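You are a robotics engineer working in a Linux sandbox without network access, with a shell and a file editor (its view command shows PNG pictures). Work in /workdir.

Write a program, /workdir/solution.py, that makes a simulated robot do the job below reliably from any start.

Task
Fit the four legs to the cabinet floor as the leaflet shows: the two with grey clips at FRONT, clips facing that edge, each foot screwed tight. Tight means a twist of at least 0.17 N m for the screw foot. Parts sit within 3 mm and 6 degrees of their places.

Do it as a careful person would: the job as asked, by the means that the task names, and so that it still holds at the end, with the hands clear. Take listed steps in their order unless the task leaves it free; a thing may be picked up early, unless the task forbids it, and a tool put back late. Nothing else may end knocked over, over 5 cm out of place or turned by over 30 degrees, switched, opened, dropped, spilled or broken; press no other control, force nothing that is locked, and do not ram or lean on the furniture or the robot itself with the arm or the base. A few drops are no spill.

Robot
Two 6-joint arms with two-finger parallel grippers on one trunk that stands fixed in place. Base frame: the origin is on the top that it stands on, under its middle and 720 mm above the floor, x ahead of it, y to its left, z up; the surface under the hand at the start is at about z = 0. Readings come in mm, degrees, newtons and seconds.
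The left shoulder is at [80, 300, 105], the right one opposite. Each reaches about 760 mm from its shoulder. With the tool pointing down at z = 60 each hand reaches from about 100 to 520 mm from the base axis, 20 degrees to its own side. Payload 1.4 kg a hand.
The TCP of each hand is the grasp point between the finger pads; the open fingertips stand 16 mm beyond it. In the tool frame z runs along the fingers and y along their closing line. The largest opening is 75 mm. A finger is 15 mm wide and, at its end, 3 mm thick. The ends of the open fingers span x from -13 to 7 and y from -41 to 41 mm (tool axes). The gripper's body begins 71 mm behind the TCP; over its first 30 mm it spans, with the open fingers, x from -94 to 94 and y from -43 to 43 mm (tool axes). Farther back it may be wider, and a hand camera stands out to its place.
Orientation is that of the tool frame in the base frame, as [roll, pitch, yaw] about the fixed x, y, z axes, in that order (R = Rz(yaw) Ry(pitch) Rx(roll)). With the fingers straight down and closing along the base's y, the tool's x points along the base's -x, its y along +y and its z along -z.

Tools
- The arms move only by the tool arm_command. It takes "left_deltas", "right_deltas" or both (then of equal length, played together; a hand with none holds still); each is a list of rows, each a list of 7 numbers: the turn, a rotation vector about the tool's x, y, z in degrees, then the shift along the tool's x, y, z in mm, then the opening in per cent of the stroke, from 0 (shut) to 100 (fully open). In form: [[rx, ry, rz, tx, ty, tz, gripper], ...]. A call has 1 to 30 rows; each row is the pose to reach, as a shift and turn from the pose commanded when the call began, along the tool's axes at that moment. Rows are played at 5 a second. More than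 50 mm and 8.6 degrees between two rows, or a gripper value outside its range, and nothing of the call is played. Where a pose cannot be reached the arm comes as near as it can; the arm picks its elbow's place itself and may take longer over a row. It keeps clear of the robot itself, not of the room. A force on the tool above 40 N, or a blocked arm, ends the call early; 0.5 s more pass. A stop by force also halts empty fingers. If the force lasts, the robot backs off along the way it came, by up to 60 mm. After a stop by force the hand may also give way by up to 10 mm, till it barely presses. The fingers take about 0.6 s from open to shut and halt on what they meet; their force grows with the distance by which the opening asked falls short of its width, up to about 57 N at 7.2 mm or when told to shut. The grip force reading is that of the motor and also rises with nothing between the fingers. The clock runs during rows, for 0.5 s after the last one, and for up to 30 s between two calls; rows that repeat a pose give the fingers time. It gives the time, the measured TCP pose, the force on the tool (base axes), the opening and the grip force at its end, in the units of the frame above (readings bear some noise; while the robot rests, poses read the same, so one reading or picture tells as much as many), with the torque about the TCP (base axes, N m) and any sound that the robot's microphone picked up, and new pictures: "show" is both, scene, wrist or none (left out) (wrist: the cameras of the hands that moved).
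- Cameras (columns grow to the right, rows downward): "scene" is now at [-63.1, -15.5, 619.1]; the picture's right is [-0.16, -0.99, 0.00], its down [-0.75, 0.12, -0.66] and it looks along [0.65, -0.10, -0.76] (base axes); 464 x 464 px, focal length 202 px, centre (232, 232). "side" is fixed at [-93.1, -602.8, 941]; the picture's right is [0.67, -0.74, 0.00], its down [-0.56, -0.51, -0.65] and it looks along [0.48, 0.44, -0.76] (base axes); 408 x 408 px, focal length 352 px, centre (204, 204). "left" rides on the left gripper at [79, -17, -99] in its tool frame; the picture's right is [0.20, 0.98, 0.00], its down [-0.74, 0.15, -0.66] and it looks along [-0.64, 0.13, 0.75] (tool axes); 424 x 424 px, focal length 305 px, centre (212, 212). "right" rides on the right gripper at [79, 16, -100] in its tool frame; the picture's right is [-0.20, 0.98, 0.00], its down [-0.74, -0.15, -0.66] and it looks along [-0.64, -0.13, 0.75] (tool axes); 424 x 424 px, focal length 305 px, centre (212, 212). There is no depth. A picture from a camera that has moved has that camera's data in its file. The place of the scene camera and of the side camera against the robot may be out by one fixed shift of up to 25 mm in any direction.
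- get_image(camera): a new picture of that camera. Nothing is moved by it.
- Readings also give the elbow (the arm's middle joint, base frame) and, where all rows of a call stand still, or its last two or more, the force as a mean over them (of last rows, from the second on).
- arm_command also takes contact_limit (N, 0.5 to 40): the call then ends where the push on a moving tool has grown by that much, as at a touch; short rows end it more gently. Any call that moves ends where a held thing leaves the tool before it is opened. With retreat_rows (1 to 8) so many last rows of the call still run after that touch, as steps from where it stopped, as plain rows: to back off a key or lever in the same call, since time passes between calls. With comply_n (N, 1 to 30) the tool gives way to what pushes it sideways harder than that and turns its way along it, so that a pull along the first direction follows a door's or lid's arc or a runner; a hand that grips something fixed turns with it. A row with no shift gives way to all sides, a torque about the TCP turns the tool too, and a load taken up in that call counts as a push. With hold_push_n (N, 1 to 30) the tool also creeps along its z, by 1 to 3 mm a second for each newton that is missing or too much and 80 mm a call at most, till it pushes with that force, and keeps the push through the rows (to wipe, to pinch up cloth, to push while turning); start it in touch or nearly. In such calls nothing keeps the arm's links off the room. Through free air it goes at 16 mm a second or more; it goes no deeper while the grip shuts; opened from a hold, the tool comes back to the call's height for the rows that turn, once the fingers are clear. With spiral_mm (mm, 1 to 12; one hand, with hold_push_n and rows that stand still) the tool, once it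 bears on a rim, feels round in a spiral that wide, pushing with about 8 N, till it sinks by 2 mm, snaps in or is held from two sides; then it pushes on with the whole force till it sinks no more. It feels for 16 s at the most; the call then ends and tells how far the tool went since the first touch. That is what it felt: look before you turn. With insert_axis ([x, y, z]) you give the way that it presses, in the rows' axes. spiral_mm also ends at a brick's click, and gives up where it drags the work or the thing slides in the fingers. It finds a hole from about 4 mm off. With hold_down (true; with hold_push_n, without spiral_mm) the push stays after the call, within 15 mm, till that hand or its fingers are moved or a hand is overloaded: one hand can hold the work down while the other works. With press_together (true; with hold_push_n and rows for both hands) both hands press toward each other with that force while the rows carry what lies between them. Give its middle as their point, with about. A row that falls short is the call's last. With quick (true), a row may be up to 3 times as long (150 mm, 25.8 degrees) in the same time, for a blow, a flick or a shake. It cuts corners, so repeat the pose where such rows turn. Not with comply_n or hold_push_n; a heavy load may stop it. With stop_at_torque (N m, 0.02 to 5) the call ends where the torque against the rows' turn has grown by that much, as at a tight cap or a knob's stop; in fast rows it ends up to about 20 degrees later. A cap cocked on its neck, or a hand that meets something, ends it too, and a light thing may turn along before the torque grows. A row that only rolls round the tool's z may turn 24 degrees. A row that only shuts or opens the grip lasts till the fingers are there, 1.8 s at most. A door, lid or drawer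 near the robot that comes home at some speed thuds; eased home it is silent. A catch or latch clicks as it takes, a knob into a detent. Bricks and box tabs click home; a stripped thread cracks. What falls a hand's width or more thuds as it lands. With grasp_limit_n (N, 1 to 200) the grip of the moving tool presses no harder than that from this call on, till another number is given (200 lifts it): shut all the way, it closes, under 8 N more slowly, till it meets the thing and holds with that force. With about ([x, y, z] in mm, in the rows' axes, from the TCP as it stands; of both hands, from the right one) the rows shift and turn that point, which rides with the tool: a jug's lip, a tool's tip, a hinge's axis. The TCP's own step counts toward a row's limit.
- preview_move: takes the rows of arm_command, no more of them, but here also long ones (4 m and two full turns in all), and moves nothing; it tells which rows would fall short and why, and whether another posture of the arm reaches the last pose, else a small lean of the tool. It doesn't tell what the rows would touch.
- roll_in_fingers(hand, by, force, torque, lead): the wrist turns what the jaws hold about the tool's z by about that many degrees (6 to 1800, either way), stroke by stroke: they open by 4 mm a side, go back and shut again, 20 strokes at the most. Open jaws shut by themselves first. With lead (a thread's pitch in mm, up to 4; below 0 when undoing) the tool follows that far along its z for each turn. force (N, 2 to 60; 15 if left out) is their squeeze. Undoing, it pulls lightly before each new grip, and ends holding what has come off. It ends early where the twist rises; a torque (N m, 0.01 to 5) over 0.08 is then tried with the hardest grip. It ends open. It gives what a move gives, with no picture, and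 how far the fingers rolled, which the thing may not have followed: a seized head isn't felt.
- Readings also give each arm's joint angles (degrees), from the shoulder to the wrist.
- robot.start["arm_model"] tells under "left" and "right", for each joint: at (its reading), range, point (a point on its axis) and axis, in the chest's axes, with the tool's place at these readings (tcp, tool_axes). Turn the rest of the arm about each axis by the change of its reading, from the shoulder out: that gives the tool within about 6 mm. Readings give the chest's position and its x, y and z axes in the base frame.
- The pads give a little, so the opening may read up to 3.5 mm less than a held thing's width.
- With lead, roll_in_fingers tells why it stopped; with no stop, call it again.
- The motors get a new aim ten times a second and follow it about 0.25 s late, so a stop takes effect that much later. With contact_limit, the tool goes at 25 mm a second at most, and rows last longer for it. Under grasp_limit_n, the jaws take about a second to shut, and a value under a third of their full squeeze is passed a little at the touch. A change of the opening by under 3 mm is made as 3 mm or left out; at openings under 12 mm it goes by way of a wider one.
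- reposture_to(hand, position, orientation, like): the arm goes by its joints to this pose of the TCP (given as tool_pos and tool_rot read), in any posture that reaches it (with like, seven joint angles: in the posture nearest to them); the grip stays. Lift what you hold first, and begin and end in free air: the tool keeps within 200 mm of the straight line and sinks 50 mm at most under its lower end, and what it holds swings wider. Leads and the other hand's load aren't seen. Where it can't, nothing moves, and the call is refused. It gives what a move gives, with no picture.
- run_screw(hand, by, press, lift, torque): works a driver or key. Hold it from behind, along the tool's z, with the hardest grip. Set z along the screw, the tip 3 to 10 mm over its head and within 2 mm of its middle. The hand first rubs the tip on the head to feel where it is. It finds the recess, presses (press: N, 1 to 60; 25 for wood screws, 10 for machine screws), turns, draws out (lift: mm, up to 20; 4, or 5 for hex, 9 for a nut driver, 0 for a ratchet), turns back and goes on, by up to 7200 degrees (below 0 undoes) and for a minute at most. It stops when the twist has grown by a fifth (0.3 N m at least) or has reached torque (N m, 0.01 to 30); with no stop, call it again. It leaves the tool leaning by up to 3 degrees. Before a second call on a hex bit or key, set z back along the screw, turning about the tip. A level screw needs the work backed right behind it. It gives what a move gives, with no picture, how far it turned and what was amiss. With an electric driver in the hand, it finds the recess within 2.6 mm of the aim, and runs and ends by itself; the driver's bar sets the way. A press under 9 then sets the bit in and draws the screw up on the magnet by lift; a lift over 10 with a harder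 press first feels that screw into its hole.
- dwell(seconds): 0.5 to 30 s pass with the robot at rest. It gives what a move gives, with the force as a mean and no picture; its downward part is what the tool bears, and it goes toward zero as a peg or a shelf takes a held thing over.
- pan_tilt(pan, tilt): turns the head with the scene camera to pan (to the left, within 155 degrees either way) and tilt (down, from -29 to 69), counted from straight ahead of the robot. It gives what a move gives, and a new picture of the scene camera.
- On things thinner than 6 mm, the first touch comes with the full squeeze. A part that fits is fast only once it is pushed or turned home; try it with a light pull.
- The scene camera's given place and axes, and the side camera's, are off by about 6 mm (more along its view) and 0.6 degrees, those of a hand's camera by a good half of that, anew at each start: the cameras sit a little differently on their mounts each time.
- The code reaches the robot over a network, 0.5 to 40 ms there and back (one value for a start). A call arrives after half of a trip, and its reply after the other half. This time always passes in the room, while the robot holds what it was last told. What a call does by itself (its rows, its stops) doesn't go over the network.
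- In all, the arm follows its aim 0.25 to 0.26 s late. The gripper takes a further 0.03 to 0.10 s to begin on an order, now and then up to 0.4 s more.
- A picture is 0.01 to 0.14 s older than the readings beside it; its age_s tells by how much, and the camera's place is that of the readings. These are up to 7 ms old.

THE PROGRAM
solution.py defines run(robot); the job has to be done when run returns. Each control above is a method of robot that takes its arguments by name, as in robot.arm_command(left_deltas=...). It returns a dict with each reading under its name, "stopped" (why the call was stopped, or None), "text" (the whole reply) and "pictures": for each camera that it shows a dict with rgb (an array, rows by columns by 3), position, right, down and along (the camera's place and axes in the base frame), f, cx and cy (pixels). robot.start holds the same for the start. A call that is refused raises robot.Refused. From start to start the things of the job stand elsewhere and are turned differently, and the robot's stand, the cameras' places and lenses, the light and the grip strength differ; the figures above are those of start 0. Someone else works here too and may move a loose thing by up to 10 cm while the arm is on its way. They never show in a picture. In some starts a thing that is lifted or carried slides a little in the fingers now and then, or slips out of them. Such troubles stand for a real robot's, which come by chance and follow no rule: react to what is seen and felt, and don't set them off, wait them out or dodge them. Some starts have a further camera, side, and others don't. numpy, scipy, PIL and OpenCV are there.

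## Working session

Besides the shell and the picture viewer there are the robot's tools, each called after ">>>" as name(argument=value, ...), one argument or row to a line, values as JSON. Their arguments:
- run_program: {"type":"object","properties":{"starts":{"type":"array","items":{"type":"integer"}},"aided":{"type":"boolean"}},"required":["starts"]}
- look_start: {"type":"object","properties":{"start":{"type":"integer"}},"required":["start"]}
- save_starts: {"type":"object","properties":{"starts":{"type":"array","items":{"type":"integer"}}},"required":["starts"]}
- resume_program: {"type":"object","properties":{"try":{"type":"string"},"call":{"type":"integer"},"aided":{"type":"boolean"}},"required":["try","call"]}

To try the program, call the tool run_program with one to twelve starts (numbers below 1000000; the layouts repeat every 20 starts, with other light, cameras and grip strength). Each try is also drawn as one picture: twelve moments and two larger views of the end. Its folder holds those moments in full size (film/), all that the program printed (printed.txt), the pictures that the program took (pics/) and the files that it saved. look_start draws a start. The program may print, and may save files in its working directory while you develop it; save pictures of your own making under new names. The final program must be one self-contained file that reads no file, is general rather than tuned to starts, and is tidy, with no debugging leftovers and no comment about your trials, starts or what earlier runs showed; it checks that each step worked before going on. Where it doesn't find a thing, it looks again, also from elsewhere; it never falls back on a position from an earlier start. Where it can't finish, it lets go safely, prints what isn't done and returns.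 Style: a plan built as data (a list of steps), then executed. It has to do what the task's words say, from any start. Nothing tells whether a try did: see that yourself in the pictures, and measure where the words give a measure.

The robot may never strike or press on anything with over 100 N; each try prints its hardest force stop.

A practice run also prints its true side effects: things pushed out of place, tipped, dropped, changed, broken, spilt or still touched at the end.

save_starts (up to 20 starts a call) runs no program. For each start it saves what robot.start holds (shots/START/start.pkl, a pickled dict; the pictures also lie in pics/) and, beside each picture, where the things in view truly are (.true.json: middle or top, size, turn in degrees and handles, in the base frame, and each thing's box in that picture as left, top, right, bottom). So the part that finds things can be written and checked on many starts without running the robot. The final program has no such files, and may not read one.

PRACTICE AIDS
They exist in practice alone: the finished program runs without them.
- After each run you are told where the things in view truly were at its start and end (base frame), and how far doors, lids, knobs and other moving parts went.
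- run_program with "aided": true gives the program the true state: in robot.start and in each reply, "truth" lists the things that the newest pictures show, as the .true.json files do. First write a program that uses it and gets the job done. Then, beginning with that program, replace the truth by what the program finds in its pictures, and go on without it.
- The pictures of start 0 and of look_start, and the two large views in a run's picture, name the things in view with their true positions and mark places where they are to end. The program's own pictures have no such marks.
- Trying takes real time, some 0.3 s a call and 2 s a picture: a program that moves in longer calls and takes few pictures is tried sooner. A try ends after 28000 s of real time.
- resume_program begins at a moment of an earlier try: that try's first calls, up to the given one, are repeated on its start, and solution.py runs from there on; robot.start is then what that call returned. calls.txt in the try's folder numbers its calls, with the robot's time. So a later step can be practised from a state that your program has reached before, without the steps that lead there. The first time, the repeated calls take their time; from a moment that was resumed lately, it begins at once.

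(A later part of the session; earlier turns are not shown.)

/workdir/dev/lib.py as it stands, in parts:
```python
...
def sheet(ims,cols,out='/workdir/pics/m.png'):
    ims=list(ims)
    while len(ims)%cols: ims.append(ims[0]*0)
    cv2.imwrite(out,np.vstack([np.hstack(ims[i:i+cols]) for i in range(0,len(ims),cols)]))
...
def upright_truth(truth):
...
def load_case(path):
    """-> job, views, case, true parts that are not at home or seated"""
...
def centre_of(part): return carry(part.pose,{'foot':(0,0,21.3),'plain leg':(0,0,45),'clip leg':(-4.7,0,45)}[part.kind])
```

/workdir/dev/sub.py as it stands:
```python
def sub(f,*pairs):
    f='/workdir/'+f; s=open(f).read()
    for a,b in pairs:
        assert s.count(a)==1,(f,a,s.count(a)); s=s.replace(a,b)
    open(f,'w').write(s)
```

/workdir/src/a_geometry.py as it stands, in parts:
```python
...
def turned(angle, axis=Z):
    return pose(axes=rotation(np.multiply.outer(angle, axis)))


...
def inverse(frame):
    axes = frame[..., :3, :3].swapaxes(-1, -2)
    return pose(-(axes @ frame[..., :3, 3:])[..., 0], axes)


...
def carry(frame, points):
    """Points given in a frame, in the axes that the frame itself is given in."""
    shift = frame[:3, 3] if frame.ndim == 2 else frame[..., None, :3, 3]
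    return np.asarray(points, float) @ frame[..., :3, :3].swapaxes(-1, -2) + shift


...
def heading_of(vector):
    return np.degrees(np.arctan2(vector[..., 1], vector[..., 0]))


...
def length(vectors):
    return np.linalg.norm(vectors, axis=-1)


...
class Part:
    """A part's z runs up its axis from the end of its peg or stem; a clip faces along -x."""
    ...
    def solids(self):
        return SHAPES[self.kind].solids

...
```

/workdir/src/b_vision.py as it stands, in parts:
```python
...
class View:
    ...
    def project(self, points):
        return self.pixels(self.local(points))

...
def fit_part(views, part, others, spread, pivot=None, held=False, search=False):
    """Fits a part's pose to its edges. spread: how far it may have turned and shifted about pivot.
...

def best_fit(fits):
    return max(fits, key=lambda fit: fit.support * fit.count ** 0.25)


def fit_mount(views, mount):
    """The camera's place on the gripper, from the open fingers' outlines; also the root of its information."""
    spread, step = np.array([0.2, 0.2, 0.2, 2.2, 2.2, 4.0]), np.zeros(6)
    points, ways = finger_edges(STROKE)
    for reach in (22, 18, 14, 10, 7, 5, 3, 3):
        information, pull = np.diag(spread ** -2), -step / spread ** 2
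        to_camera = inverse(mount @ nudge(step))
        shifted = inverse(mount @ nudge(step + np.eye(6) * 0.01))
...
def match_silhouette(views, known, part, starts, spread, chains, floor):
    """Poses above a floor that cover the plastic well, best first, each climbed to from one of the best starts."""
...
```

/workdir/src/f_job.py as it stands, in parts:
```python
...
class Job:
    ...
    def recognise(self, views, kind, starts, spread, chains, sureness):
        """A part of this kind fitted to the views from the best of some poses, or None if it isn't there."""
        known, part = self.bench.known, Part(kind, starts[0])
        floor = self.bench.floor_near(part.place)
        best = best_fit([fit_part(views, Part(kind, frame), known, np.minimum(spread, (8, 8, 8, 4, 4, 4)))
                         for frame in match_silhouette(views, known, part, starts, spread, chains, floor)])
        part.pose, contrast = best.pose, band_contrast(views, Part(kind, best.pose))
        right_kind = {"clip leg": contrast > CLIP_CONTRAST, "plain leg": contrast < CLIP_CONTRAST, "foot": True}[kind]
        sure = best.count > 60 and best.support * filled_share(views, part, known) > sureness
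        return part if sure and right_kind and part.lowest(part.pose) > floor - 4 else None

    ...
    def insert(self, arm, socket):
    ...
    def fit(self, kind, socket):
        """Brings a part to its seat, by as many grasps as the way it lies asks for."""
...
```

```bash
cd /workdir && cat dev/lib.py dev/cases.py dev/t12.py dev/t15.py dev/t21.py dev/sub.py make.sh; ls cases | wc -l; ls runs
```

```text
import glob,pickle,sys,time
sys.path.insert(0,'/workdir/dev')
exec(''.join(open(f).read() for f in sorted(glob.glob('/workdir/src/[a-y]_*.py'))))
np.set_printoptions(suppress=True,linewidth=200,precision=2)
def draw(view,items,others=(),k=1.5,crop=None,gamma=.7):
    im=(255*(view.rgb[:,:,::-1]/255.)**gamma).astype(np.uint8); x0,y0,x1,y1=crop or (0,0,*view.size)
    im=cv2.resize(im[y0:y1,x0:x1],None,fx=k,fy=k,interpolation=cv2.INTER_CUBIC)
    for part,frame,held in items:
        e=Sketch(view,part,frame,others,held).edges()
        if not len(e.points): continue
        p=view.project(e.points); off,w=view.find_edges(p,e.normals,e.signs,e.channels,2)
        for a,o,ww in zip(p,off,w): cv2.circle(im,tuple(((a+.5-[x0,y0])*k*16-8).astype(int)),14,(0,255,0) if ww>.3 and abs(o)<1 else (0,0,255),-1,cv2.LINE_AA,4)
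    return im
def sheet(ims,cols,out='/workdir/pics/m.png'):
    ims=list(ims)
    while len(ims)%cols: ims.append(ims[0]*0)
    cv2.imwrite(out,np.vstack([np.hstack(ims[i:i+cols]) for i in range(0,len(ims),cols)]))
def load(D,h=None):
    calls=pickle.load(open(D+'/rec.pkl','rb'))
    if h is None: return calls
    L=Linkage(calls[0][2],h); L.__dict__.update(pickle.load(open(D+'/link.pkl','rb'))); return calls,L
def hview(r,L):
    T=L.true_pose(r); v=View(r['pictures'][L.hand],T@L.mount,T,r[L.hand+'_width'],getattr(L,'white',None)); v.tool=T; return v

def wire(view,part,crop,k=4,gamma=.55):
    im=(255*(view.rgb[:,:,::-1]/255.)**gamma).astype(np.uint8); x0,y0,x1,y1=crop
    im=cv2.copyMakeBorder(im,200,200,200,200,0)
    im=cv2.resize(im[y0+200:y1+200,x0+200:x1+200],None,fx=k,fy=k,interpolation=cv2.INTER_CUBIC); raw=im.copy()
    for s in SHAPES[part.kind].solids:
        p=view.project(carry(part.pose,s.corners)); hull=cv2.convexHull(((p+.5-[x0,y0])*k*16-8).astype(np.int32)); cv2.polylines(im,[hull],True,(0,255,0),1,cv2.LINE_AA,4)
    return raw,im

def load2(D):
    calls=load(D); Ls={}
    for h in('left','right'):
        L=Linkage(calls[0][2],h); L.__dict__.update(pickle.load(open(f'{D}/link{h}.pkl','rb'))); Ls[h]=L
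    panel=[p for p in upright_truth(calls[0][2]['truth']) if p.kind=='panel'][0]
    for h in Ls: Ls[h].white=np.median(np.vstack([panel_colours(v,panel,np.arange(-40,41,4),np.arange(-40,41,4)) for i,hh,v in views_of(calls[:13],Ls) if hh==h]),0)
    return calls,Ls
def views_of(calls,Ls):
    return [(i,h,hview(r,Ls[h])) for i,(n,kw,r) in enumerate(calls) for h in Ls if h in r.get('pictures',{}) and 'left_tool_rot' in r]

def boxes_on(v,boxes,crop=None,k=2,gamma=.75):
    im=(255*(v.rgb[:,:,::-1]/255.)**gamma).astype(np.uint8); x0,y0,x1,y1=crop or (0,0,*v.size)
    im=cv2.resize(im[y0:y1,x0:x1],None,fx=k,fy=k,interpolation=cv2.INTER_CUBIC)
    for c in boxes:
        for a in range(8):
            for b in (a^1,a^2,a^4):
                if b<a: continue
                p=c[a]+np.linspace(0,1,12)[:,None]*(c[b]-c[a]); l=v.local(p); p=v.pixels(l[l[:,2]>20])
                if len(p)>1: cv2.polylines(im,[((p+.5-[x0,y0])*k*16-8).astype(np.int32)],False,(0,0,255) if a&4 and b&4 else (255,255,0),1,cv2.LINE_AA,4)
    return im

NAMES={'cabinet floor panel':'panel','plain leg':'plain leg','plinth clip leg':'clip leg','screw foot':'foot'}
def upright_truth(truth):
    out=[]
    for t in truth:
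        k=NAMES.get(t['name'])
        if k and t['tilt']<3:
            S=turned(t['yaw']+90.); c=np.array(t['centre'],float)+(k=='clip leg')*4.6*S[:3,0]
            out.append(Part(k,pose((c[0],c[1],0 if k=='panel' else c[2]-(21.2 if k=='foot' else 45)))@S))
    return out

def load3(D):
    D='/workdir/runs/'+D; calls=load(D); Ls={}
    for h,d in pickle.load(open(D+'/links.pkl','rb')).items(): L=Linkage(calls[0][2],h); L.__dict__.update(d); Ls[h]=L
    b=pickle.load(open(D+'/bench.pkl','rb')); bench=Bench(); bench.board=b['board']; bench.panel=Part('panel',b['panel']); bench.holders=b['holders']
    class J(Job):
        def __init__(s): s.bench=bench
    return calls,Ls,J(),b['shift']
def ev(v,known): return np.dstack([(v.evidence(known)*127+128).astype(np.uint8)]*3)

HOMES=[(345,108),(265,-257),(425,108),(385,-257),(420,186),(389,255),(400,-330),(260,-330)]
def load_case(path):
    """-> job, views, case, true parts that are not at home or seated"""
    c=pickle.load(open(path,'rb')); Ls={}
    for h,d in c['links'].items(): L=Linkage.__new__(Linkage); L.__dict__.update(d); Ls[h]=L
    b=Bench(); b.board=c['board']; b.panel=Part('panel',c['panel']); b.holders=list(c['holders'])
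    class J(Job):
        def __init__(s): s.bench=b
    M=c['M']; loose=[]; uniq=[]
    for t in c['truth']:
        if not any(u['name']==t['name'] and length(np.subtract(u['centre'],t['centre']))<15 for u in uniq): uniq.append(t)
    for t in uniq:
        if NAMES[t['name']]=='panel': continue
        p=np.array(t['centre']); home=min(length(p[:2]-h) for h in HOMES)<4 and p[2]<60
        if t['tilt']<3 and (home or p[2]>74) and c['kind']!='stock': q=upright_truth([t])[0]; q.pose=M@q.pose; b.parts.append(q)
        else: loose.append(dict(t,kind=NAMES[t['name']],at=carry(M,p)))
    if c['kind']=='stock': b.holders=[]
    return J(),[hview(r,Ls[h]) for h,r in c['readings']],c,loose,Ls
def centre_of(part): return carry(part.pose,{'foot':(0,0,21.3),'plain leg':(0,0,45),'clip leg':(-4.7,0,45)}[part.kind])
"""Extracts the surveys and the searches of runs as small offline cases."""
from lib import *
import re,os
os.makedirs('/workdir/cases',exist_ok=True)
def slim(r,h): return {**{k:v for k,v in r.items() if k.startswith(h)},'pictures':{h:r['pictures'][h]}}
for D in sys.argv[1:]:
    calls,Ls,job,shift=load3(D); b=job.bench
    tp=[p for p in upright_truth(calls[0][2]['truth']) if p.kind=='panel'][0]; M=b.panel.pose@inverse(tp.pose)
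    pics=[(i,h) for i,(n,kw,r) in enumerate(calls) for h in Ls if i and h in r.get('pictures',{}) and 'left_tool_rot' in r]
    base=dict(links={h:L.__dict__ for h,L in Ls.items()},board=b.board,panel=b.panel.pose,holders=b.holders,M=M)
    last=0; state=None; seen=[]; out=[]
    for line in open(f'/workdir/runs/{D}/log.txt'):
        m=re.match(r'  (\d+) [lr] t',line)
        if m: last=int(m[1])
        if line.startswith('> search'): state=line[9:].strip()
        if line.startswith('> take_stock'): state='stock'
        if line.startswith('< find_spots'): use=[(i,h) for i,h in pics if i<=last][-(4 if state=='stock' else 3):]; first=True
        if (line.startswith('< find_spots') and state=='stock') or (line.startswith('> recognise') and state!='stock' and first):
            first=False; truth={(t['name'],*np.round(np.array(t['centre'])/6)):t for i,h in use for t in calls[i][2]['truth'] if t['name'] in NAMES}
            if state!='stock':
                for i,(n,kw,r) in enumerate(calls):
                    for t in r.get('truth',[]):
                        p=np.array(t['centre'])
                        if t['name'] in NAMES and t['tilt']<3 and ((i>last and p[2]<60 and min(length(p[:2]-h) for h in HOMES)<3) or (i<last and abs(p[2]-(136 if 'foot' in t['name'] else 78))<1.5 and abs(p[1]-tp.pose[1,3])<95)):
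                            if all(length(p-u['centre'])>(15 if p[2]>60 else 3) for u in truth.values()): truth[i,*p]=t
            out.append(dict(base,kind=state,call=last,readings=[(h,slim(calls[i][2],h)) for i,h in use],truth=list(truth.values())))
    for c in out: pickle.dump(c,open(f"/workdir/cases/{D}_{c['call']:03d}_{c['kind'].split()[0]}.pkl",'wb'))
    print(D,len(out))
"""the survey on the recorded stock views"""
from lib import *
import lib
_f=fit_part; last=[]
def fit_part(views,part,*a,**k):
    r=_f(views,part,*a,**k); last.append(r); return r
lib.fit_part=fit_part
for f in sorted(glob.glob('/workdir/cases/*stock.pkl'))[int(sys.argv[1])::int(sys.argv[2])]:
    job,views,c,loose,Ls=load_case(f); b=job.bench; side=1 if c['readings'][0][0]=='left' else -1; it=iter(views); ghosts=[]
    if side==1: b.parts=[Part(q.kind,c['M']@q.pose) for q in upright_truth([t for t in loose if t['centre'][1]<-75])]
    n=len(b.parts)
    class A: look_at=lambda s,*a: next(it)
    job.arm_for=lambda p:A()
    def r2(views,kind,*a):
        last.clear(); p=Job.recognise(job,views,kind,*a); r=best_fit(last); q=Part(kind,r.pose)
        d=min(length(centre_of(q)-t['at']) for t in loose if t['kind']==kind or ('leg' in kind and 'leg' in t['kind']))
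        if d>12 and r.support>.4: ghosts.append(f"{kind[0]}{r.support:.2f}/{r.count}/{filled_share(views,q,b.known):.2f}")
        return p
    job.recognise=r2; job.take_stock(side)
    print(f[15:-10],[(p.kind[0],round(min(length(centre_of(p)-t['at']) for t in loose if t['kind']==p.kind),1)) for p in b.parts[n:]],'ghosts',*ghosts,flush=True)
"""identify on the recorded searches: python3 t15.py part nparts [filter]"""
from lib import *
import lib
_f=fit_part; last=[]
def fit_part(*a,**k):
    r=_f(*a,**k); last.append(r); return r
lib.fit_part=fit_part
part_no,nparts=int(sys.argv[1]),int(sys.argv[2]); flt=sys.argv[3] if len(sys.argv)>3 else ''
todo=pickle.load(open('/workdir/cases/list.pk','rb')) if glob.glob('/workdir/cases/list.pk') else None
if todo is None:
    todo=[]; count=Counter()
    for f in sorted(glob.glob('/workdir/cases/*.pkl')):
        if 'stock' in f: continue
        job,views,c,loose,Ls=load_case(f)
        for k,t in enumerate(loose):
            key=(f[15:25],t['kind'],*np.round(np.array(t['centre'])/15)); d=[length(v.local(t['at'])) for v in views]
            if sum(v.sees(t['at']) for v in views)>=2 and max(d)<380 and count[key]<2: count[key]+=1; todo.append((f,k))
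    pickle.dump(todo,open('/workdir/cases/list.pk','wb')); print(len(todo)); sys.exit()
for n,(f,k) in list(enumerate(todo))[part_no::nparts]:
    if flt and str(n) not in flt.split(','): continue
    job,views,c,loose,Ls=load_case(f); t=loose[k]; t0=time.process_time()
    spots=find_spots(views,job.bench.known,t['at']*[1,1,0]+30*Z,4); d=[length((s-t['at'])[:2]) for s in spots]
    if not d or min(d)>50: print(n,f[15:-4],t['kind'],t['tilt'],'NOSPOT',flush=True); continue
    last.clear(); p=job.identify(views,Part(t['kind'],pose((0,0,300))),spots[np.argmin(d)]); b=best_fit(last); f=f[:-4]+' s%.2f b%.1f    '%(b.support,band_contrast(views,Part(t['kind'],b.pose)))
    if p is None: print(n,f[15:-4],t['kind'],t['tilt'],'NONE',flush=True); continue
    e=centre_of(p)-t['at']; ok=length(e)<6 and abs(tilt_of(p.pose)-t['tilt'])<8
    if t['kind']!='foot' and t['tilt']>30: ok=ok and abs(wrapped(heading_of(p.pose[:3,2])-t.get('axis',heading_of(p.pose[:3,2]))))<20
    print(n,f[15:-4],t['kind'],t['tilt'],'ok' if ok else 'WRONG',e.round(1),'tilt %.0f'%tilt_of(p.pose),'cpu %.0f'%(time.process_time()-t0),flush=True)
    pickle.dump(p.pose,open(f'/workdir/cases/found_{n}.pk','wb'))
from fake import *
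calls,Ls,j0,shift=load3('017_start13'); rb=Fake(0); rb.start=calls[0][2]; job=Job(rb); b=job.bench; b.__dict__.update(j0.bench.__dict__)
arm=job.arms['right']; arm.reading=calls[5][2]; goal=arm.link.angles(calls[6][2]); print(arm.angles,goal,b.board[:3,3],arm.link.angles(calls[5][2]))
import lib
def route(goal):
    print('goal',goal,arm.link.forward(goal)[0][:3,3]); way=arm.stepped([arm.angles,goal],8,3)
    for k,o in enumerate(arm.obstacles()):
        g=clearance(*arm.balls(way,75),[o])
        if g.min()<15: print(k,o[1].middle,o[1].half,g.round())
    raise SystemExit
arm.route=route; p=b.panel.place; arm.look_at(p+35*unit((arm.link.base-p)*[1,1,0]),*MEASURING_VIEWS[4])
def sub(f,*pairs):
    f='/workdir/'+f; s=open(f).read()
    for a,b in pairs:
        assert s.count(a)==1,(f,a,s.count(a)); s=s.replace(a,b)
    open(f,'w').write(s)
#!/bin/sh
cd /workdir && cat src/[a-y]_*.py "$@" > solution.py && python3 -m pyflakes solution.py 2>/dev/null | head; python3 -m py_compile solution.py
203
002_start0
003_start0
003_start1
003_start10
003_start3
004_start0
005_start0
006_start0
007_start0
008_start0
009_start1
009_start10
009_start2
009_start3
009_start4
009_start5
009_start6
009_start7
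009_start8
009_start9
010_start1
011_start2
011_start3
011_start4
011_start5
011_start6
011_start7
011_start8
011_start9
012_start0
013_start0
014_start1
014_start5
014_start9
015_start5
016_start2
016_start3
016_start4
016_start6
017_start10
017_start11
017_start13
017_start14
017_start15
017_start17
017_start3
017_start4
017_start7
017_start8
```

```bash
cd /workdir && cat dev/trace.py dev/drop.py dev/noscrew.py dev/t16.py dev/t17.py; df -h /workdir | tail -1
```

```text
# ======================= development tracing (not part of the final program)
import pickle,time,traceback
np.set_printoptions(suppress=True,linewidth=220,precision=1)
LOG=open('log.txt','w')
def log(*a): print(*a,file=LOG,flush=True)
NAMES={'cabinet floor panel':'panel','plain leg':'plain leg','plinth clip leg':'clip leg','screw foot':'foot'}
class Rec:
    def __init__(s,robot): s.robot=robot; s.start=robot.start; s.Refused=robot.Refused; s.calls=[('start',{},robot.start)]; s.links={}
    def __getattr__(s,n):
        def f(**kw):
            r=getattr(s.robot,n)(**kw); s.calls.append((n,kw,r)); return r
        return f
def extra(r): return ' | '.join(l for l in r['text'].split('\n') if not l.startswith(('left_','right_','chest','head','clock','stopped')) and 'joints allow' not in l)
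DEV={}
def _send(f):
    def g(s,aims,show='none',**o):
        try: return f(s,aims,show,**o)
        finally:
            r=s.reading;n=s.hand; e=step_between(aims[-1],read_pose(r,n))
            log(f"  {len(s.robot.calls)-1} {n[0]} t{r['clock']:.0f} rows {len(aims)} at",s.pose[:3,3],'hd %.0f'%wrapped(heading_of(s.pose[:3,1])-90),'err %.1f %.1f'%(length(e[:3]),length(e[3:])),'F',r[n+'_ft_force'],'Mz',r[n+'_moment'][2],'w',r[n+'_width'],o or '',r['stopped'] or '',extra(r))
    return g
Arm.send=_send(Arm.send)
def _wrap(owner,name,show=lambda r:''):
    f=getattr(owner,name) if owner else globals()[name]
    def g(*a,**k):
        t=time.process_time(); brief=[x.kind if isinstance(x,Part) else x for x in a if isinstance(x,(str,int,Part))]
        if owner: log('>',name,*brief)
        try: r=f(*a,**k)
        except Mishap as e: log('MISHAP',name,e); raise
        log('<',name,*brief,show(r),'cpu %.1f'%(time.process_time()-t)); return r
    setattr(owner,name,g) if owner else globals().__setitem__(name,g)
def desc(p): return p and f"{p.kind} at {p.place} tilt {tilt_of(p.pose):.0f} axis hd {heading_of(p.pose[:3,2]):.0f} yaw {heading_of(p.pose[:3,0]):.1f}"
def _fit(f):
    def g(views,part,others,spread,pivot=None,held=False,search=False):
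        r=f(views,part,others,spread,pivot,held,search); pv=pose(part.place) if pivot is None else pivot
        if not DEV.get('quiet'): log('   fit',part.kind,len(views),'held' if held else '','support %.2f'%r.support,r.count,'moved',step_between(pv,r.pose@inverse(part.pose)@pv))
        return r
    return g
fit_part=_fit(fit_part)
for n in('find_work','measure_arm','take_stock','count_parts','find_front','fit','screw','inspect','check_panel','search','pick','insert','put_down'): _wrap(Job,n)
_wrap(Job,'lower',str); _wrap(Job,'confirm',str); _wrap(Job,'tighten',str); _wrap(Job,'recognise',desc)
_wrap(Job,'choose_grasp',lambda g:f"{g.arm.hand} worth {g.worth:.1f} at {g.tool[:3,3]} lean {180-tilt_of(g.tool):.0f} fits {g.fits}")
_wrap(None,'find_spots',lambda r:np.array(r).round().tolist()); _wrap(None,'stroke_range',lambda r:np.array(r)); _wrap(None,'resting_pose',lambda r:f'{r[:3,3]} tilt {tilt_of(r):.0f}')
_wrap(Linkage,'calibrate',str)
def _attempt(f):
    def g(s,step):
        DEV['job']=s; log('=====',step.name); step=step._replace(action=getattr(Job,step.action.__name__))
        r=f(s,step)
        if step.name=='count the parts':
            off=[np.array(t['centre']) for t in s.robot.start.get('truth',[]) if NAMES.get(t['name'])=='panel']
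            DEV['shift']=(off[0]-s.bench.panel.place)*[1,1,0] if off else 0
            log('SHIFT',DEV['shift'])
            for p in s.bench.parts: log('PART',desc(p),'true frame',p.pose[:3,3]+DEV['shift'])
        return r
    return g
Job.attempt=_attempt(Job.attempt)
def true_near(r,kind,p):
    c=[t for t in r.get('truth',[]) if NAMES.get(t['name'])==kind]
    return min(c,key=lambda t:length(np.array(t['centre'])-p)) if c else None
def centre(part,frame=None): return carry(part.pose if frame is None else frame,{'foot':(0,0,21.3),'plain leg':(0,0,45),'clip leg':(-4.7,0,45)}[part.kind])+DEV.get('shift',0)
def versus(r,part,frame=None):
    c=centre(part,frame); t=true_near(r,part.kind,c)
    return t and f"est-true {c-t['centre']} tilt {tilt_of(part.pose if frame is None else frame):.1f} true tilt {t['tilt']} yaw {t['yaw']} true at {t['centre']}"
def _hold(f):
    def g(s,arm):
        before=arm.load.part.pose; f(s,arm); p=arm.load.part
        log('HOLD',p.kind,'blind',versus(arm.reading,p,before)); log('HOLD',p.kind,'seen ',versus(arm.reading,p),'tip moved',p.pose[:3,3]-before[:3,3])
    return g
Job.check_hold=_hold(Job.check_hold)
def _search(f):
    def g(s,part):
        f(s,part); log('FOUND',desc(part),versus(s.working.reading,part))
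    return g
Job.search=_search(Job.search)
_run=run
def run(robot):
    robot=Rec(robot)
    try: _run(robot)
    except Exception: log(traceback.format_exc()); raise
    finally:
        pickle.dump(robot.calls,open('rec.pkl','wb')); job=DEV['job']
        pickle.dump({h:{**a.link.__dict__,'white':a.white} for h,a in job.arms.items()},open('links.pkl','wb'))
        pickle.dump({'board':job.bench.board,'panel':job.bench.panel and job.bench.panel.pose,'holders':job.bench.holders,'shift':DEV.get('shift')},open('bench.pkl','wb'))


# ======================= development: forced drops
RNG=np.random.default_rng(int(abs(np.random.default_rng().normal())*1e9)); DEV['dropped']=set(); DEV['cases']=[]
def _insert(f):
    def g(s,arm,socket):
        part=arm.load.part
        if id(part) not in DEV['dropped'] and RNG.random()<DROP_SHARE.get(part.kind,1):
            DEV['dropped'].add(id(part))
            seat=s.bench.seat(part.kind,socket); viewing=36 if part.kind=='foot' else 62
            goal=raised(fitting_pose(arm,seat),viewing)@inverse(arm.load.hold)
            way=arm.stepped(arm.route(arm.reach(goal)),TRAVEL_PACE,ROW_TURN); k=RNG.integers(1,len(way)+1)
            arm.follow(way[:k],rest=0); log('DROP',desc(part),'row',k,'of',len(way))
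            load=arm.load; arm.load=None; arm.grip(load.width+6); arm.send(np.array([arm.aim]*2)); arm.load=load; arm.grip(0)
        DEV['dropped'].add(id(part))
        return f(s,arm,socket)
    return g
DROP_SHARE={}
Job.insert=_insert(Job.insert)
def _go_on(f):
    def g(s,step):
        if step.action.__name__=='fit' and step.arguments[0]=='foot' and not any(k[1]==step.arguments[1] for k in s.bench.seated): return True
        t=s.robot.calls[-1][2].get('clock',0); n=len(s.robot.calls)
        ok=f(s,step._replace(attempts=min(step.attempts,5)))
        if step.action.__name__=='fit':
            log('CASE',step.name,'OK' if ok else 'FAILED','calls',n,len(s.robot.calls))
            if not ok:
                part=s.allotted[step.arguments]
                for arm in s.arms.values():
                    if arm.load: arm.let_go()
                if part not in s.bench.parts: s.bench.parts.append(part)
                s.bench.astray=False
            return True
        return ok
    return g
Job.attempt=_go_on(Job.attempt)
PLAN[:]=[s for s in PLAN if s.action.__name__!='screw']
from lib import *
import lib
todo=pickle.load(open('/workdir/cases/list.pk','rb')); ims=[]
_f=fit_part; last=[]
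def fit_part(views,part,*a,**k):
    r=_f(views,part,*a,**k); last.append(r); return r
lib.fit_part=fit_part
for n in map(int,sys.argv[1:]):
    f,k=todo[n]; job,views,c,loose,Ls=load_case(f); t=loose[k]; last.clear()
    spots=find_spots(views,job.bench.known,t['at']*[1,1,0]+30*Z,4); d=[length((s-t['at'])[:2]) for s in spots]
    p=job.identify(views,Part(t['kind'],pose((0,0,300))),spots[np.argmin(d)]); b=best_fit(last); q=p or Part(t['kind'],b.pose)
    print(n,t['kind'],t['tilt'],bool(p),'support %.2f'%b.support,b.count,'fill %.2f'%filled_share(views,q,job.bench.known),'err',centre_of(q)-t['at'],'tilt %.0f'%tilt_of(q.pose))
    for v in views:
        x,y=np.clip(v.project(t['at']),0,423).astype(int); r=int(75*v.scale(t['at'])); crop=(x-r,y-r,x+r,y+r)
        raw,im=wire(v,q,crop,k=2); e=cv2.copyMakeBorder(ev(v,job.bench.known),200,200,200,200,0)[y-r+200:y+r+200,x-r+200:x+r+200]
        ims+=[cv2.resize(a,(240,240),interpolation=cv2.INTER_AREA) for a in(im,e)]
sheet(ims,6)
"""planner on the found poses"""
from fake import *
import fake,lib
todo=pickle.load(open('/workdir/cases/list.pk','rb')); seen=[]
def job_for(n):
    f,k=todo[n]; j0,views,c,loose,Ls=load_case(f); job=Job(Fake(0)); b=job.bench; b.__dict__.update(j0.bench.__dict__); b.astray=False
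    for h in Ls: job.arms[h].link=Ls[h]
    for a in job.arms.values(): a.park()
    part=Part(loose[k]['kind'],pickle.load(open(f'/workdir/cases/found_{n}.pk','rb')))
    b.parts=[p for p in b.parts if length(p.place-part.place)>20]+[part]
    return job,part,f
if __name__=='__main__':
  for n in (list(map(int,sys.argv[3].split(','))) if len(sys.argv)>3 else range(len(todo)))[int(sys.argv[1])::int(sys.argv[2])]:
    if not glob.glob(f'/workdir/cases/found_{n}.pk'): continue
    job,part,f=job_for(n); b=job.bench
    if tilt_of(part.pose)<10: continue
    free=[s for s in SOCKETS if (s.startswith('front') or part.kind!='clip leg') and (s.startswith('rear') or part.kind!='plain leg')]
    def taken(s,k): return any(length(p.place-carry(b.seat(k,s),p.core))<15 for p in b.parts if ('foot' in p.kind)==('foot' in k))
    free=[s for s in free if not taken(s,part.kind)] or free
    seat=min((b.seat(part.kind,s) for s in free),key=lambda s:length(s[:3,3]-part.place)); t0=time.process_time()
    try: g=job.choose_grasp(part,seat); r=f"{g.arm.hand} worth {g.worth:.0f} at {g.tool[:3,3].round()} lean {180-tilt_of(g.tool):.0f} fits {g.fits}"
    except Mishap as e: r='NO GRASP'
    print(n,f[15:-4],part.kind,part.place.round(),'tilt %.0f'%tilt_of(part.pose),r,'cpu %.0f'%(time.process_time()-t0),flush=True)
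/dev/vda        252G  4.4G   77G   6% /
```

```bash
cd /workdir/dev && export OMP_NUM_THREADS=1 OPENBLAS_NUM_THREADS=1 && python3 cases.py 017_start10 017_start11 017_start14 017_start15 017_start17 017_start3 017_start4 017_start7 017_start8 2>&1 | tail -12
python3 - <<'E'
import sys; sys.path.insert(0,'/workdir/dev')
from sub import sub
sub('dev/t12.py',("round(min(length(centre_of(p)-t['at']) for t in loose if t['kind']==p.kind),1))","round(min(length(centre_of(p)-t['at']) for t in loose if t['kind']==p.kind),1),*([round(heading_of((inverse(b.board)@p.pose)[:3,0]))] if p.kind=='clip leg' else []))"))
E
ls ../cases/*stock.pkl | wc -l
(python3 t12.py 0 2 > /tmp/a0.txt 2>&1 & python3 t12.py 1 2 > /tmp/a1.txt 2>&1; wait); sort /tmp/a0.txt /tmp/a1.txt | sed 's/np.float64//g' | cut -c1-170
```

```text
017_start10 4
017_start11 2
017_start14 2
017_start15 5
017_start17 2
017_start3 2
017_start4 14
017_start7 2
017_start8 2
36
013_start0_011 [('c', (1.7), 3), ('f', (1.9)), ('f', (3.8)), ('p', (2.7))] ghosts
013_start0_021 [('c', (1.8), -1), ('f', (1.0)), ('p', (4.1)), ('f', (1.0))] ghosts
014_start1_011 [('f', (1.7)), ('c', (1.1), 1), ('f', (2.3)), ('p', (1.6))] ghosts
014_start1_021 [('c', (0.6), -1), ('p', (0.9)), ('f', (0.3)), ('f', (1.0))] ghosts
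014_start5_010 [('f', (1.5)), ('c', (1.3), 1), ('f', (2.8)), ('p', (2.1))] ghosts
014_start5_020 [('c', (2.2), -1), ('p', (2.4)), ('f', (2.1)), ('f', (2.3))] ghosts
014_start9_012 [('c', (1.6), 2), ('p', (1.9)), ('f', (1.3)), ('f', (1.8))] ghosts f0.70/20/0.00
014_start9_022 [('c', (1.2), -1), ('p', (2.0)), ('f', (1.0)), ('f', (0.9))] ghosts
015_start5_010 [('f', (2.6)), ('c', (1.6), 1), ('f', (3.6)), ('p', (2.8))] ghosts
015_start5_020 [('c', (4.0), -1), ('p', (3.1)), ('f', (4.6)), ('f', (4.7))] ghosts
016_start2_010 [('c', (1.7), 35), ('f', (1.6)), ('f', (2.2)), ('p', (2.8))] ghosts
016_start2_020 [('c', (2.2), -1), ('p', (2.2)), ('f', (3.2)), ('f', (2.9))] ghosts
016_start3_012 [('c', (1.5), 1), ('f', (1.1)), ('p', (1.5)), ('f', (1.1))] ghosts f0.79/24/0.00 f0.56/70/0.00
016_start3_022 [('c', (1.9), -1), ('p', (2.6)), ('f', (1.6)), ('f', (1.3))] ghosts
016_start4_012 [('c', (4.5), 44), ('p', (4.6)), ('f', (3.7)), ('f', (4.8))] ghosts
016_start4_022 [('c', (1.6), -1), ('p', (1.3)), ('f', (1.4)), ('f', (1.2))] ghosts f0.41/83/0.00 f0.40/89/0.89
016_start6_010 [('c', (3.8), 42), ('f', (1.0)), ('f', (1.5)), ('p', (1.1))] ghosts
016_start6_020 [('c', (2.6), -1), ('p', (3.6)), ('f', (1.8)), ('f', (1.9))] ghosts
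017_start10_010 [('c', (2.6), 1), ('f', (3.0)), ('p', (3.6)), ('f', (3.9))] ghosts
017_start10_020 [('c', (1.8), -1), ('p', (1.4)), ('f', (3.2)), ('f', (2.9))] ghosts p0.44/43/0.42
017_start11_010 [('c', (1.5), 13), ('f', (2.0)), ('f', (1.4)), ('p', (1.5))] ghosts
017_start11_020 [('c', (2.1), -1), ('p', (1.6)), ('f', (2.2)), ('f', (1.6))] ghosts
017_start14_011 [('f', (3.3)), ('c', (3.8), 27), ('p', (3.4)), ('f', (4.1))] ghosts f0.66/64/0.00 f0.70/60/0.00 c0.40/67/0.00 p0.51/50/0.89 f0.50/56/0.95
017_start14_021 [('c', (2.7), -1), ('p', (2.2)), ('f', (2.3)), ('f', (2.3))] ghosts
017_start15_010 [('c', (2.7), 0), ('f', (3.0)), ('f', (4.4)), ('p', (3.7))] ghosts
017_start15_020 [('c', (1.8), 0), ('p', (1.1)), ('f', (2.3)), ('f', (2.0))] ghosts
017_start17_010 [('f', (2.2)), ('c', (11.0), -168), ('f', (3.0)), ('p', (2.5))] ghosts
017_start17_020 [('c', (2.0), -1), ('p', (1.3)), ('f', (3.4)), ('f', (3.0))] ghosts
017_start3_012 [('c', (1.8), -9), ('f', (1.5)), ('p', (2.1)), ('f', (1.8))] ghosts f0.59/62/0.00 f0.57/60/0.00
017_start3_022 [('c', (2.9), -1), ('p', (2.9)), ('f', (3.9)), ('f', (3.4))] ghosts
017_start4_012 [('c', (3.0), 50), ('p', (1.9)), ('f', (1.1)), ('f', (1.9))] ghosts f0.67/47/0.00
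017_start4_022 [('c', (1.7), 0), ('p', (1.6)), ('f', (1.7)), ('f', (1.5))] ghosts
017_start7_010 [('c', (2.9), 1), ('p', (3.8)), ('f', (3.2)), ('f', (4.1))] ghosts f0.49/70/0.00
017_start7_020 [('c', (2.5), -1), ('p', (2.1)), ('f', (3.7)), ('f', (3.7))] ghosts p0.43/48/0.85
017_start8_010 [('c', (1.2), 1), ('f', (2.8)), ('f', (2.0)), ('p', (2.3))] ghosts
017_start8_020 [('c', (1.7), -1), ('p', (1.5)), ('f', (2.0)), ('f', (2.9))] ghosts
```

```bash
cd /workdir/dev && export OMP_NUM_THREADS=1 OPENBLAS_NUM_THREADS=1 && cat > t22.py <<'E'
from lib import *
ims=[]
for n in sys.argv[1:]:
    job,views,c,loose,Ls=load_case(f'/workdir/cases/{n}_stock.pkl')
    q=[Part(q.kind,c['M']@q.pose) for q in upright_truth([t for t in loose if t['kind']=='clip leg'])]
    for v in views:
        im=(255*(v.rgb[:,:,::-1]/255.)**.7).astype(np.uint8).copy()
        for p in q:
            for s in p.solids[-1:]:
                px=v.project(carry(p.pose,s.corners)); cv2.polylines(im,[cv2.convexHull((px*16).astype(np.int32))],True,(0,255,0),1,cv2.LINE_AA,4)
        ims.append(cv2.resize(im,(360,360),interpolation=cv2.INTER_AREA))
sheet(ims,4)
E
python3 t22.py 017_start17_010 017_start4_012 017_start8_010
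```

```text
(no output)
```

View /workdir/pics/m.png

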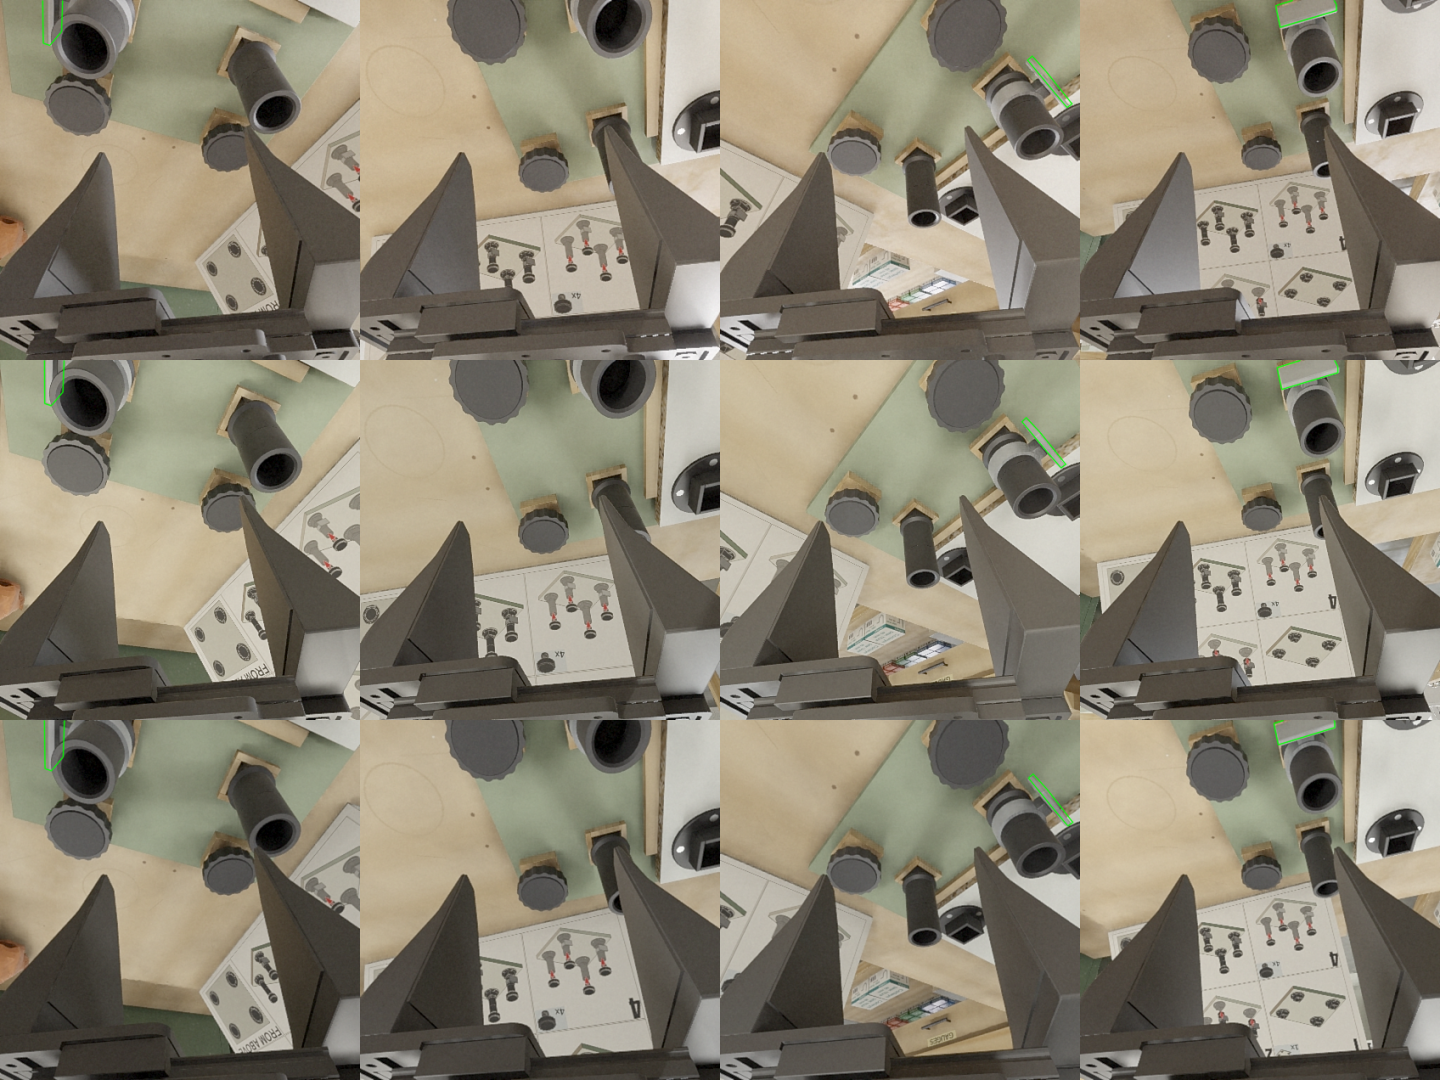

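```bash
cd /workdir && export OMP_NUM_THREADS=1 OPENBLAS_NUM_THREADS=1 && python3 - <<'E'
import sys; sys.path.insert(0,'/workdir/dev')
from sub import sub
sub('src/b_vision.py',('''def best_fit(fits):
    return max(fits, key=lambda fit: fit.support * fit.count ** 0.25)
''','''def best_fit(fits):
    """The fit with the most points on edges, beyond the share that chance puts there."""
    return max(fits, key=lambda fit: (fit.support - 0.3) * fit.count)


def fit_spun(views, part, others, spread):
    """As fit_part, for a part whose clip, if it has one, may face any way."""
    spins = np.arange(0, 360, 20) if part.kind == "clip leg" else np.zeros(1)
    others = [other for other in others if other is not part]
    return best_fit([fit_part(views, Part(part.kind, frame), others, spread) for frame in part.pose @ turned(spins)])
'''))
sub('src/f_job.py',('''        best = best_fit([fit_part(views, Part(kind, frame), known, np.minimum(spread, (8, 8, 8, 4, 4, 4)))
                         for frame in match_silhouette(views, known, part, starts, spread, chains, floor)])
''','''        frames = match_silhouette(views, known, part, starts, spread, chains, floor)
        spread = np.minimum(spread, (8, 8, 8, 4, 4, 4))
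        best = best_fit([fit_part(views, Part(kind, frame), known, spread) for frame in frames])
        best = best_fit([best, fit_spun(views, Part(kind, best.pose), known, spread)])
'''))
E
cd dev; time (python3 t12.py 0 2 > /tmp/a0.txt 2>&1 & python3 t12.py 1 2 > /tmp/a1.txt 2>&1; wait); sort /tmp/a0.txt /tmp/a1.txt | sed 's/np.float64//g' | cut -c1-170
```

```text
Still running in the background as job /tmp/bash_jobs.1000/db5f368396d8 (pid 5046).
```

View /workdir/start0/pics/000_side.png

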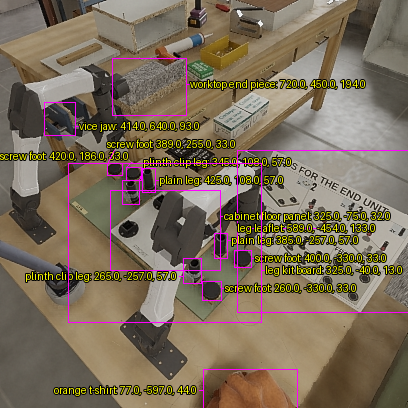

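```bash
sort /tmp/a0.txt /tmp/a1.txt | sed 's/np.float64//g' | cut -c1-170; top -bn1 | head -12
```

```text
013_start0_011 [('c', (1.6), 0), ('f', (2.0)), ('f', (3.8)), ('p', (2.7))] ghosts
013_start0_021 [('c', (2.2), -1), ('f', (1.1)), ('p', (5.1)), ('f', (1.0))] ghosts
014_start1_011 [('f', (1.7)), ('c', (1.1), 1), ('f', (2.4)), ('p', (1.6))] ghosts
014_start1_021 [('c', (0.6), -1), ('p', (0.9)), ('f', (0.3)), ('f', (0.3))] ghosts
014_start5_010 [('f', (1.9)), ('c', (1.4), 1), ('f', (3.0)), ('p', (2.1))] ghosts
014_start5_020 [('c', (2.2), -1), ('p', (3.5)), ('f', (2.1)), ('f', (2.3))] ghosts
014_start9_012 [('c', (1.7), 1), ('p', (1.9)), ('f', (1.3)), ('f', (1.8))] ghosts f0.70/20/0.00
014_start9_022 [('c', (1.2), -1), ('p', (2.0)), ('f', (1.0)), ('f', (0.9))] ghosts
015_start5_010 [('f', (2.6)), ('c', (1.6), 1), ('f', (3.6)), ('p', (2.8))] ghosts
015_start5_020 [('c', (4.0), -1), ('p', (3.3)), ('f', (4.6)), ('f', (4.7))] ghosts
016_start2_010 [('c', (2.0), 0), ('f', (1.6)), ('f', (2.0)), ('p', (2.8))] ghosts
016_start2_020 [('c', (2.2), -1), ('p', (3.0)), ('f', (3.2)), ('f', (2.9))] ghosts
016_start3_012 [('c', (1.5), 1), ('f', (1.1)), ('p', (1.6)), ('f', (1.3))] ghosts f0.79/24/0.00 f0.56/70/0.00
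016_start3_022 [('c', (1.9), -1), ('p', (3.6)), ('f', (1.6)), ('f', (1.3))] ghosts
016_start4_012 [('c', (3.6), 1), ('p', (4.6)), ('f', (3.7)), ('f', (4.8))] ghosts f0.55/69/0.00
016_start4_022 [('c', (1.6), -1), ('p', (1.8)), ('f', (1.4)), ('f', (1.2))] ghosts f0.44/80/0.09 f0.41/88/0.90
016_start6_010 [('c', (0.5), 0), ('f', (1.0)), ('f', (1.5)), ('p', (1.1))] ghosts
016_start6_020 [('c', (2.6), -1), ('p', (4.2)), ('f', (1.8)), ('f', (1.9))] ghosts
017_start10_010 [('c', (2.6), 1), ('f', (3.0)), ('p', (3.5)), ('f', (3.9))] ghosts
017_start10_020 [('c', (1.9), -1), ('p', (1.5)), ('f', (3.2)), ('f', (2.9))] ghosts p0.44/43/0.42
017_start11_010 [('c', (0.9), 0), ('f', (2.1)), ('f', (1.6)), ('p', (1.5))] ghosts
017_start11_020 [('c', (2.1), -1), ('p', (1.7)), ('f', (2.5)), ('f', (1.6))] ghosts
017_start14_011 [('f', (3.3)), ('c', (2.8), 0), ('p', (3.4)), ('f', (4.1))] ghosts f0.54/83/0.00 f0.53/80/0.00 c0.41/75/0.00 p0.51/50/0.89 f0.51/56/0.95
017_start14_021 [('c', (2.7), -1), ('p', (2.8)), ('f', (2.3)), ('f', (2.1))] ghosts c0.49/28/0.00 f0.42/27/0.61
017_start15_010 [('c', (2.7), 0), ('f', (3.0)), ('f', (4.4)), ('p', (3.7))] ghosts
017_start15_020 [('c', (1.8), 0), ('p', (1.2)), ('f', (2.4)), ('f', (2.0))] ghosts
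017_start17_010 [('f', (2.2)), ('c', (1.7), 1), ('f', (3.0)), ('p', (2.5))] ghosts
017_start17_020 [('c', (2.0), -1), ('p', (1.3)), ('f', (3.4)), ('f', (3.0))] ghosts
017_start3_012 [('c', (1.3), 1), ('f', (1.4)), ('p', (2.1)), ('f', (1.7))] ghosts f0.55/74/0.00 f0.58/67/0.00
017_start3_022 [('c', (3.1), -1), ('p', (2.9)), ('f', (3.9)), ('f', (3.4))] ghosts
017_start4_012 [('c', (1.4), 1), ('p', (1.9)), ('f', (1.1)), ('f', (2.0))] ghosts f0.56/70/0.00
017_start4_022 [('c', (1.7), 0), ('p', (1.8)), ('f', (1.7)), ('f', (1.4))] ghosts f0.45/84/0.00
017_start7_010 [('c', (2.9), 1), ('p', (3.8)), ('f', (3.2)), ('f', (4.1))] ghosts f0.49/70/0.00 f0.46/69/0.00
017_start7_020 [('c', (2.5), -1), ('p', (2.1)), ('f', (3.7)), ('f', (3.4))] ghosts p0.43/48/0.85
017_start8_010 [('c', (1.2), 1), ('f', (2.9)), ('f', (2.0)), ('p', (2.3))] ghosts c0.66/23/0.00
top - 19:50:25 up  5:20,  0 users,  load average: 1.92, 2.00, 1.88
Tasks: 84 total, 2 running, 82 sleep, 0 d-sleep, 0 stopped, 0 zombie
%Cpu(s): 52.4 us,  2.4 sy,  0.0 ni, 42.9 id,  0.0 wa,  0.0 hi,  0.0 si,  2.4 st 
MiB Mem :   3984.7 total,   3316.7 free,    455.4 used,    443.4 buff/cache     
MiB Swap:      0.0 total,      0.0 free,      0.0 used.   3529.4 avail Mem 

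  PID USER      PR  NI    VIRT    RES    SHR S  %CPU  %MEM     TIME+ COMMAND
 5051 agent     20   0  452248 137972  53896 R  98.3   3.4  19:39.95 python3.13
    1 root      10 -10   66320  14196  10132 S   0.0   0.3   1:24.26 process_a+
    2 root      20   0       0      0      0 S   0.0   0.0   0:00.01 kthreadd
    3 root      20   0       0      0      0 S   0.0   0.0   0:00.00 pool_work+
    4 root       0 -20       0      0      0 I   0.0   0.0   0:00.00 kworker/R+
```

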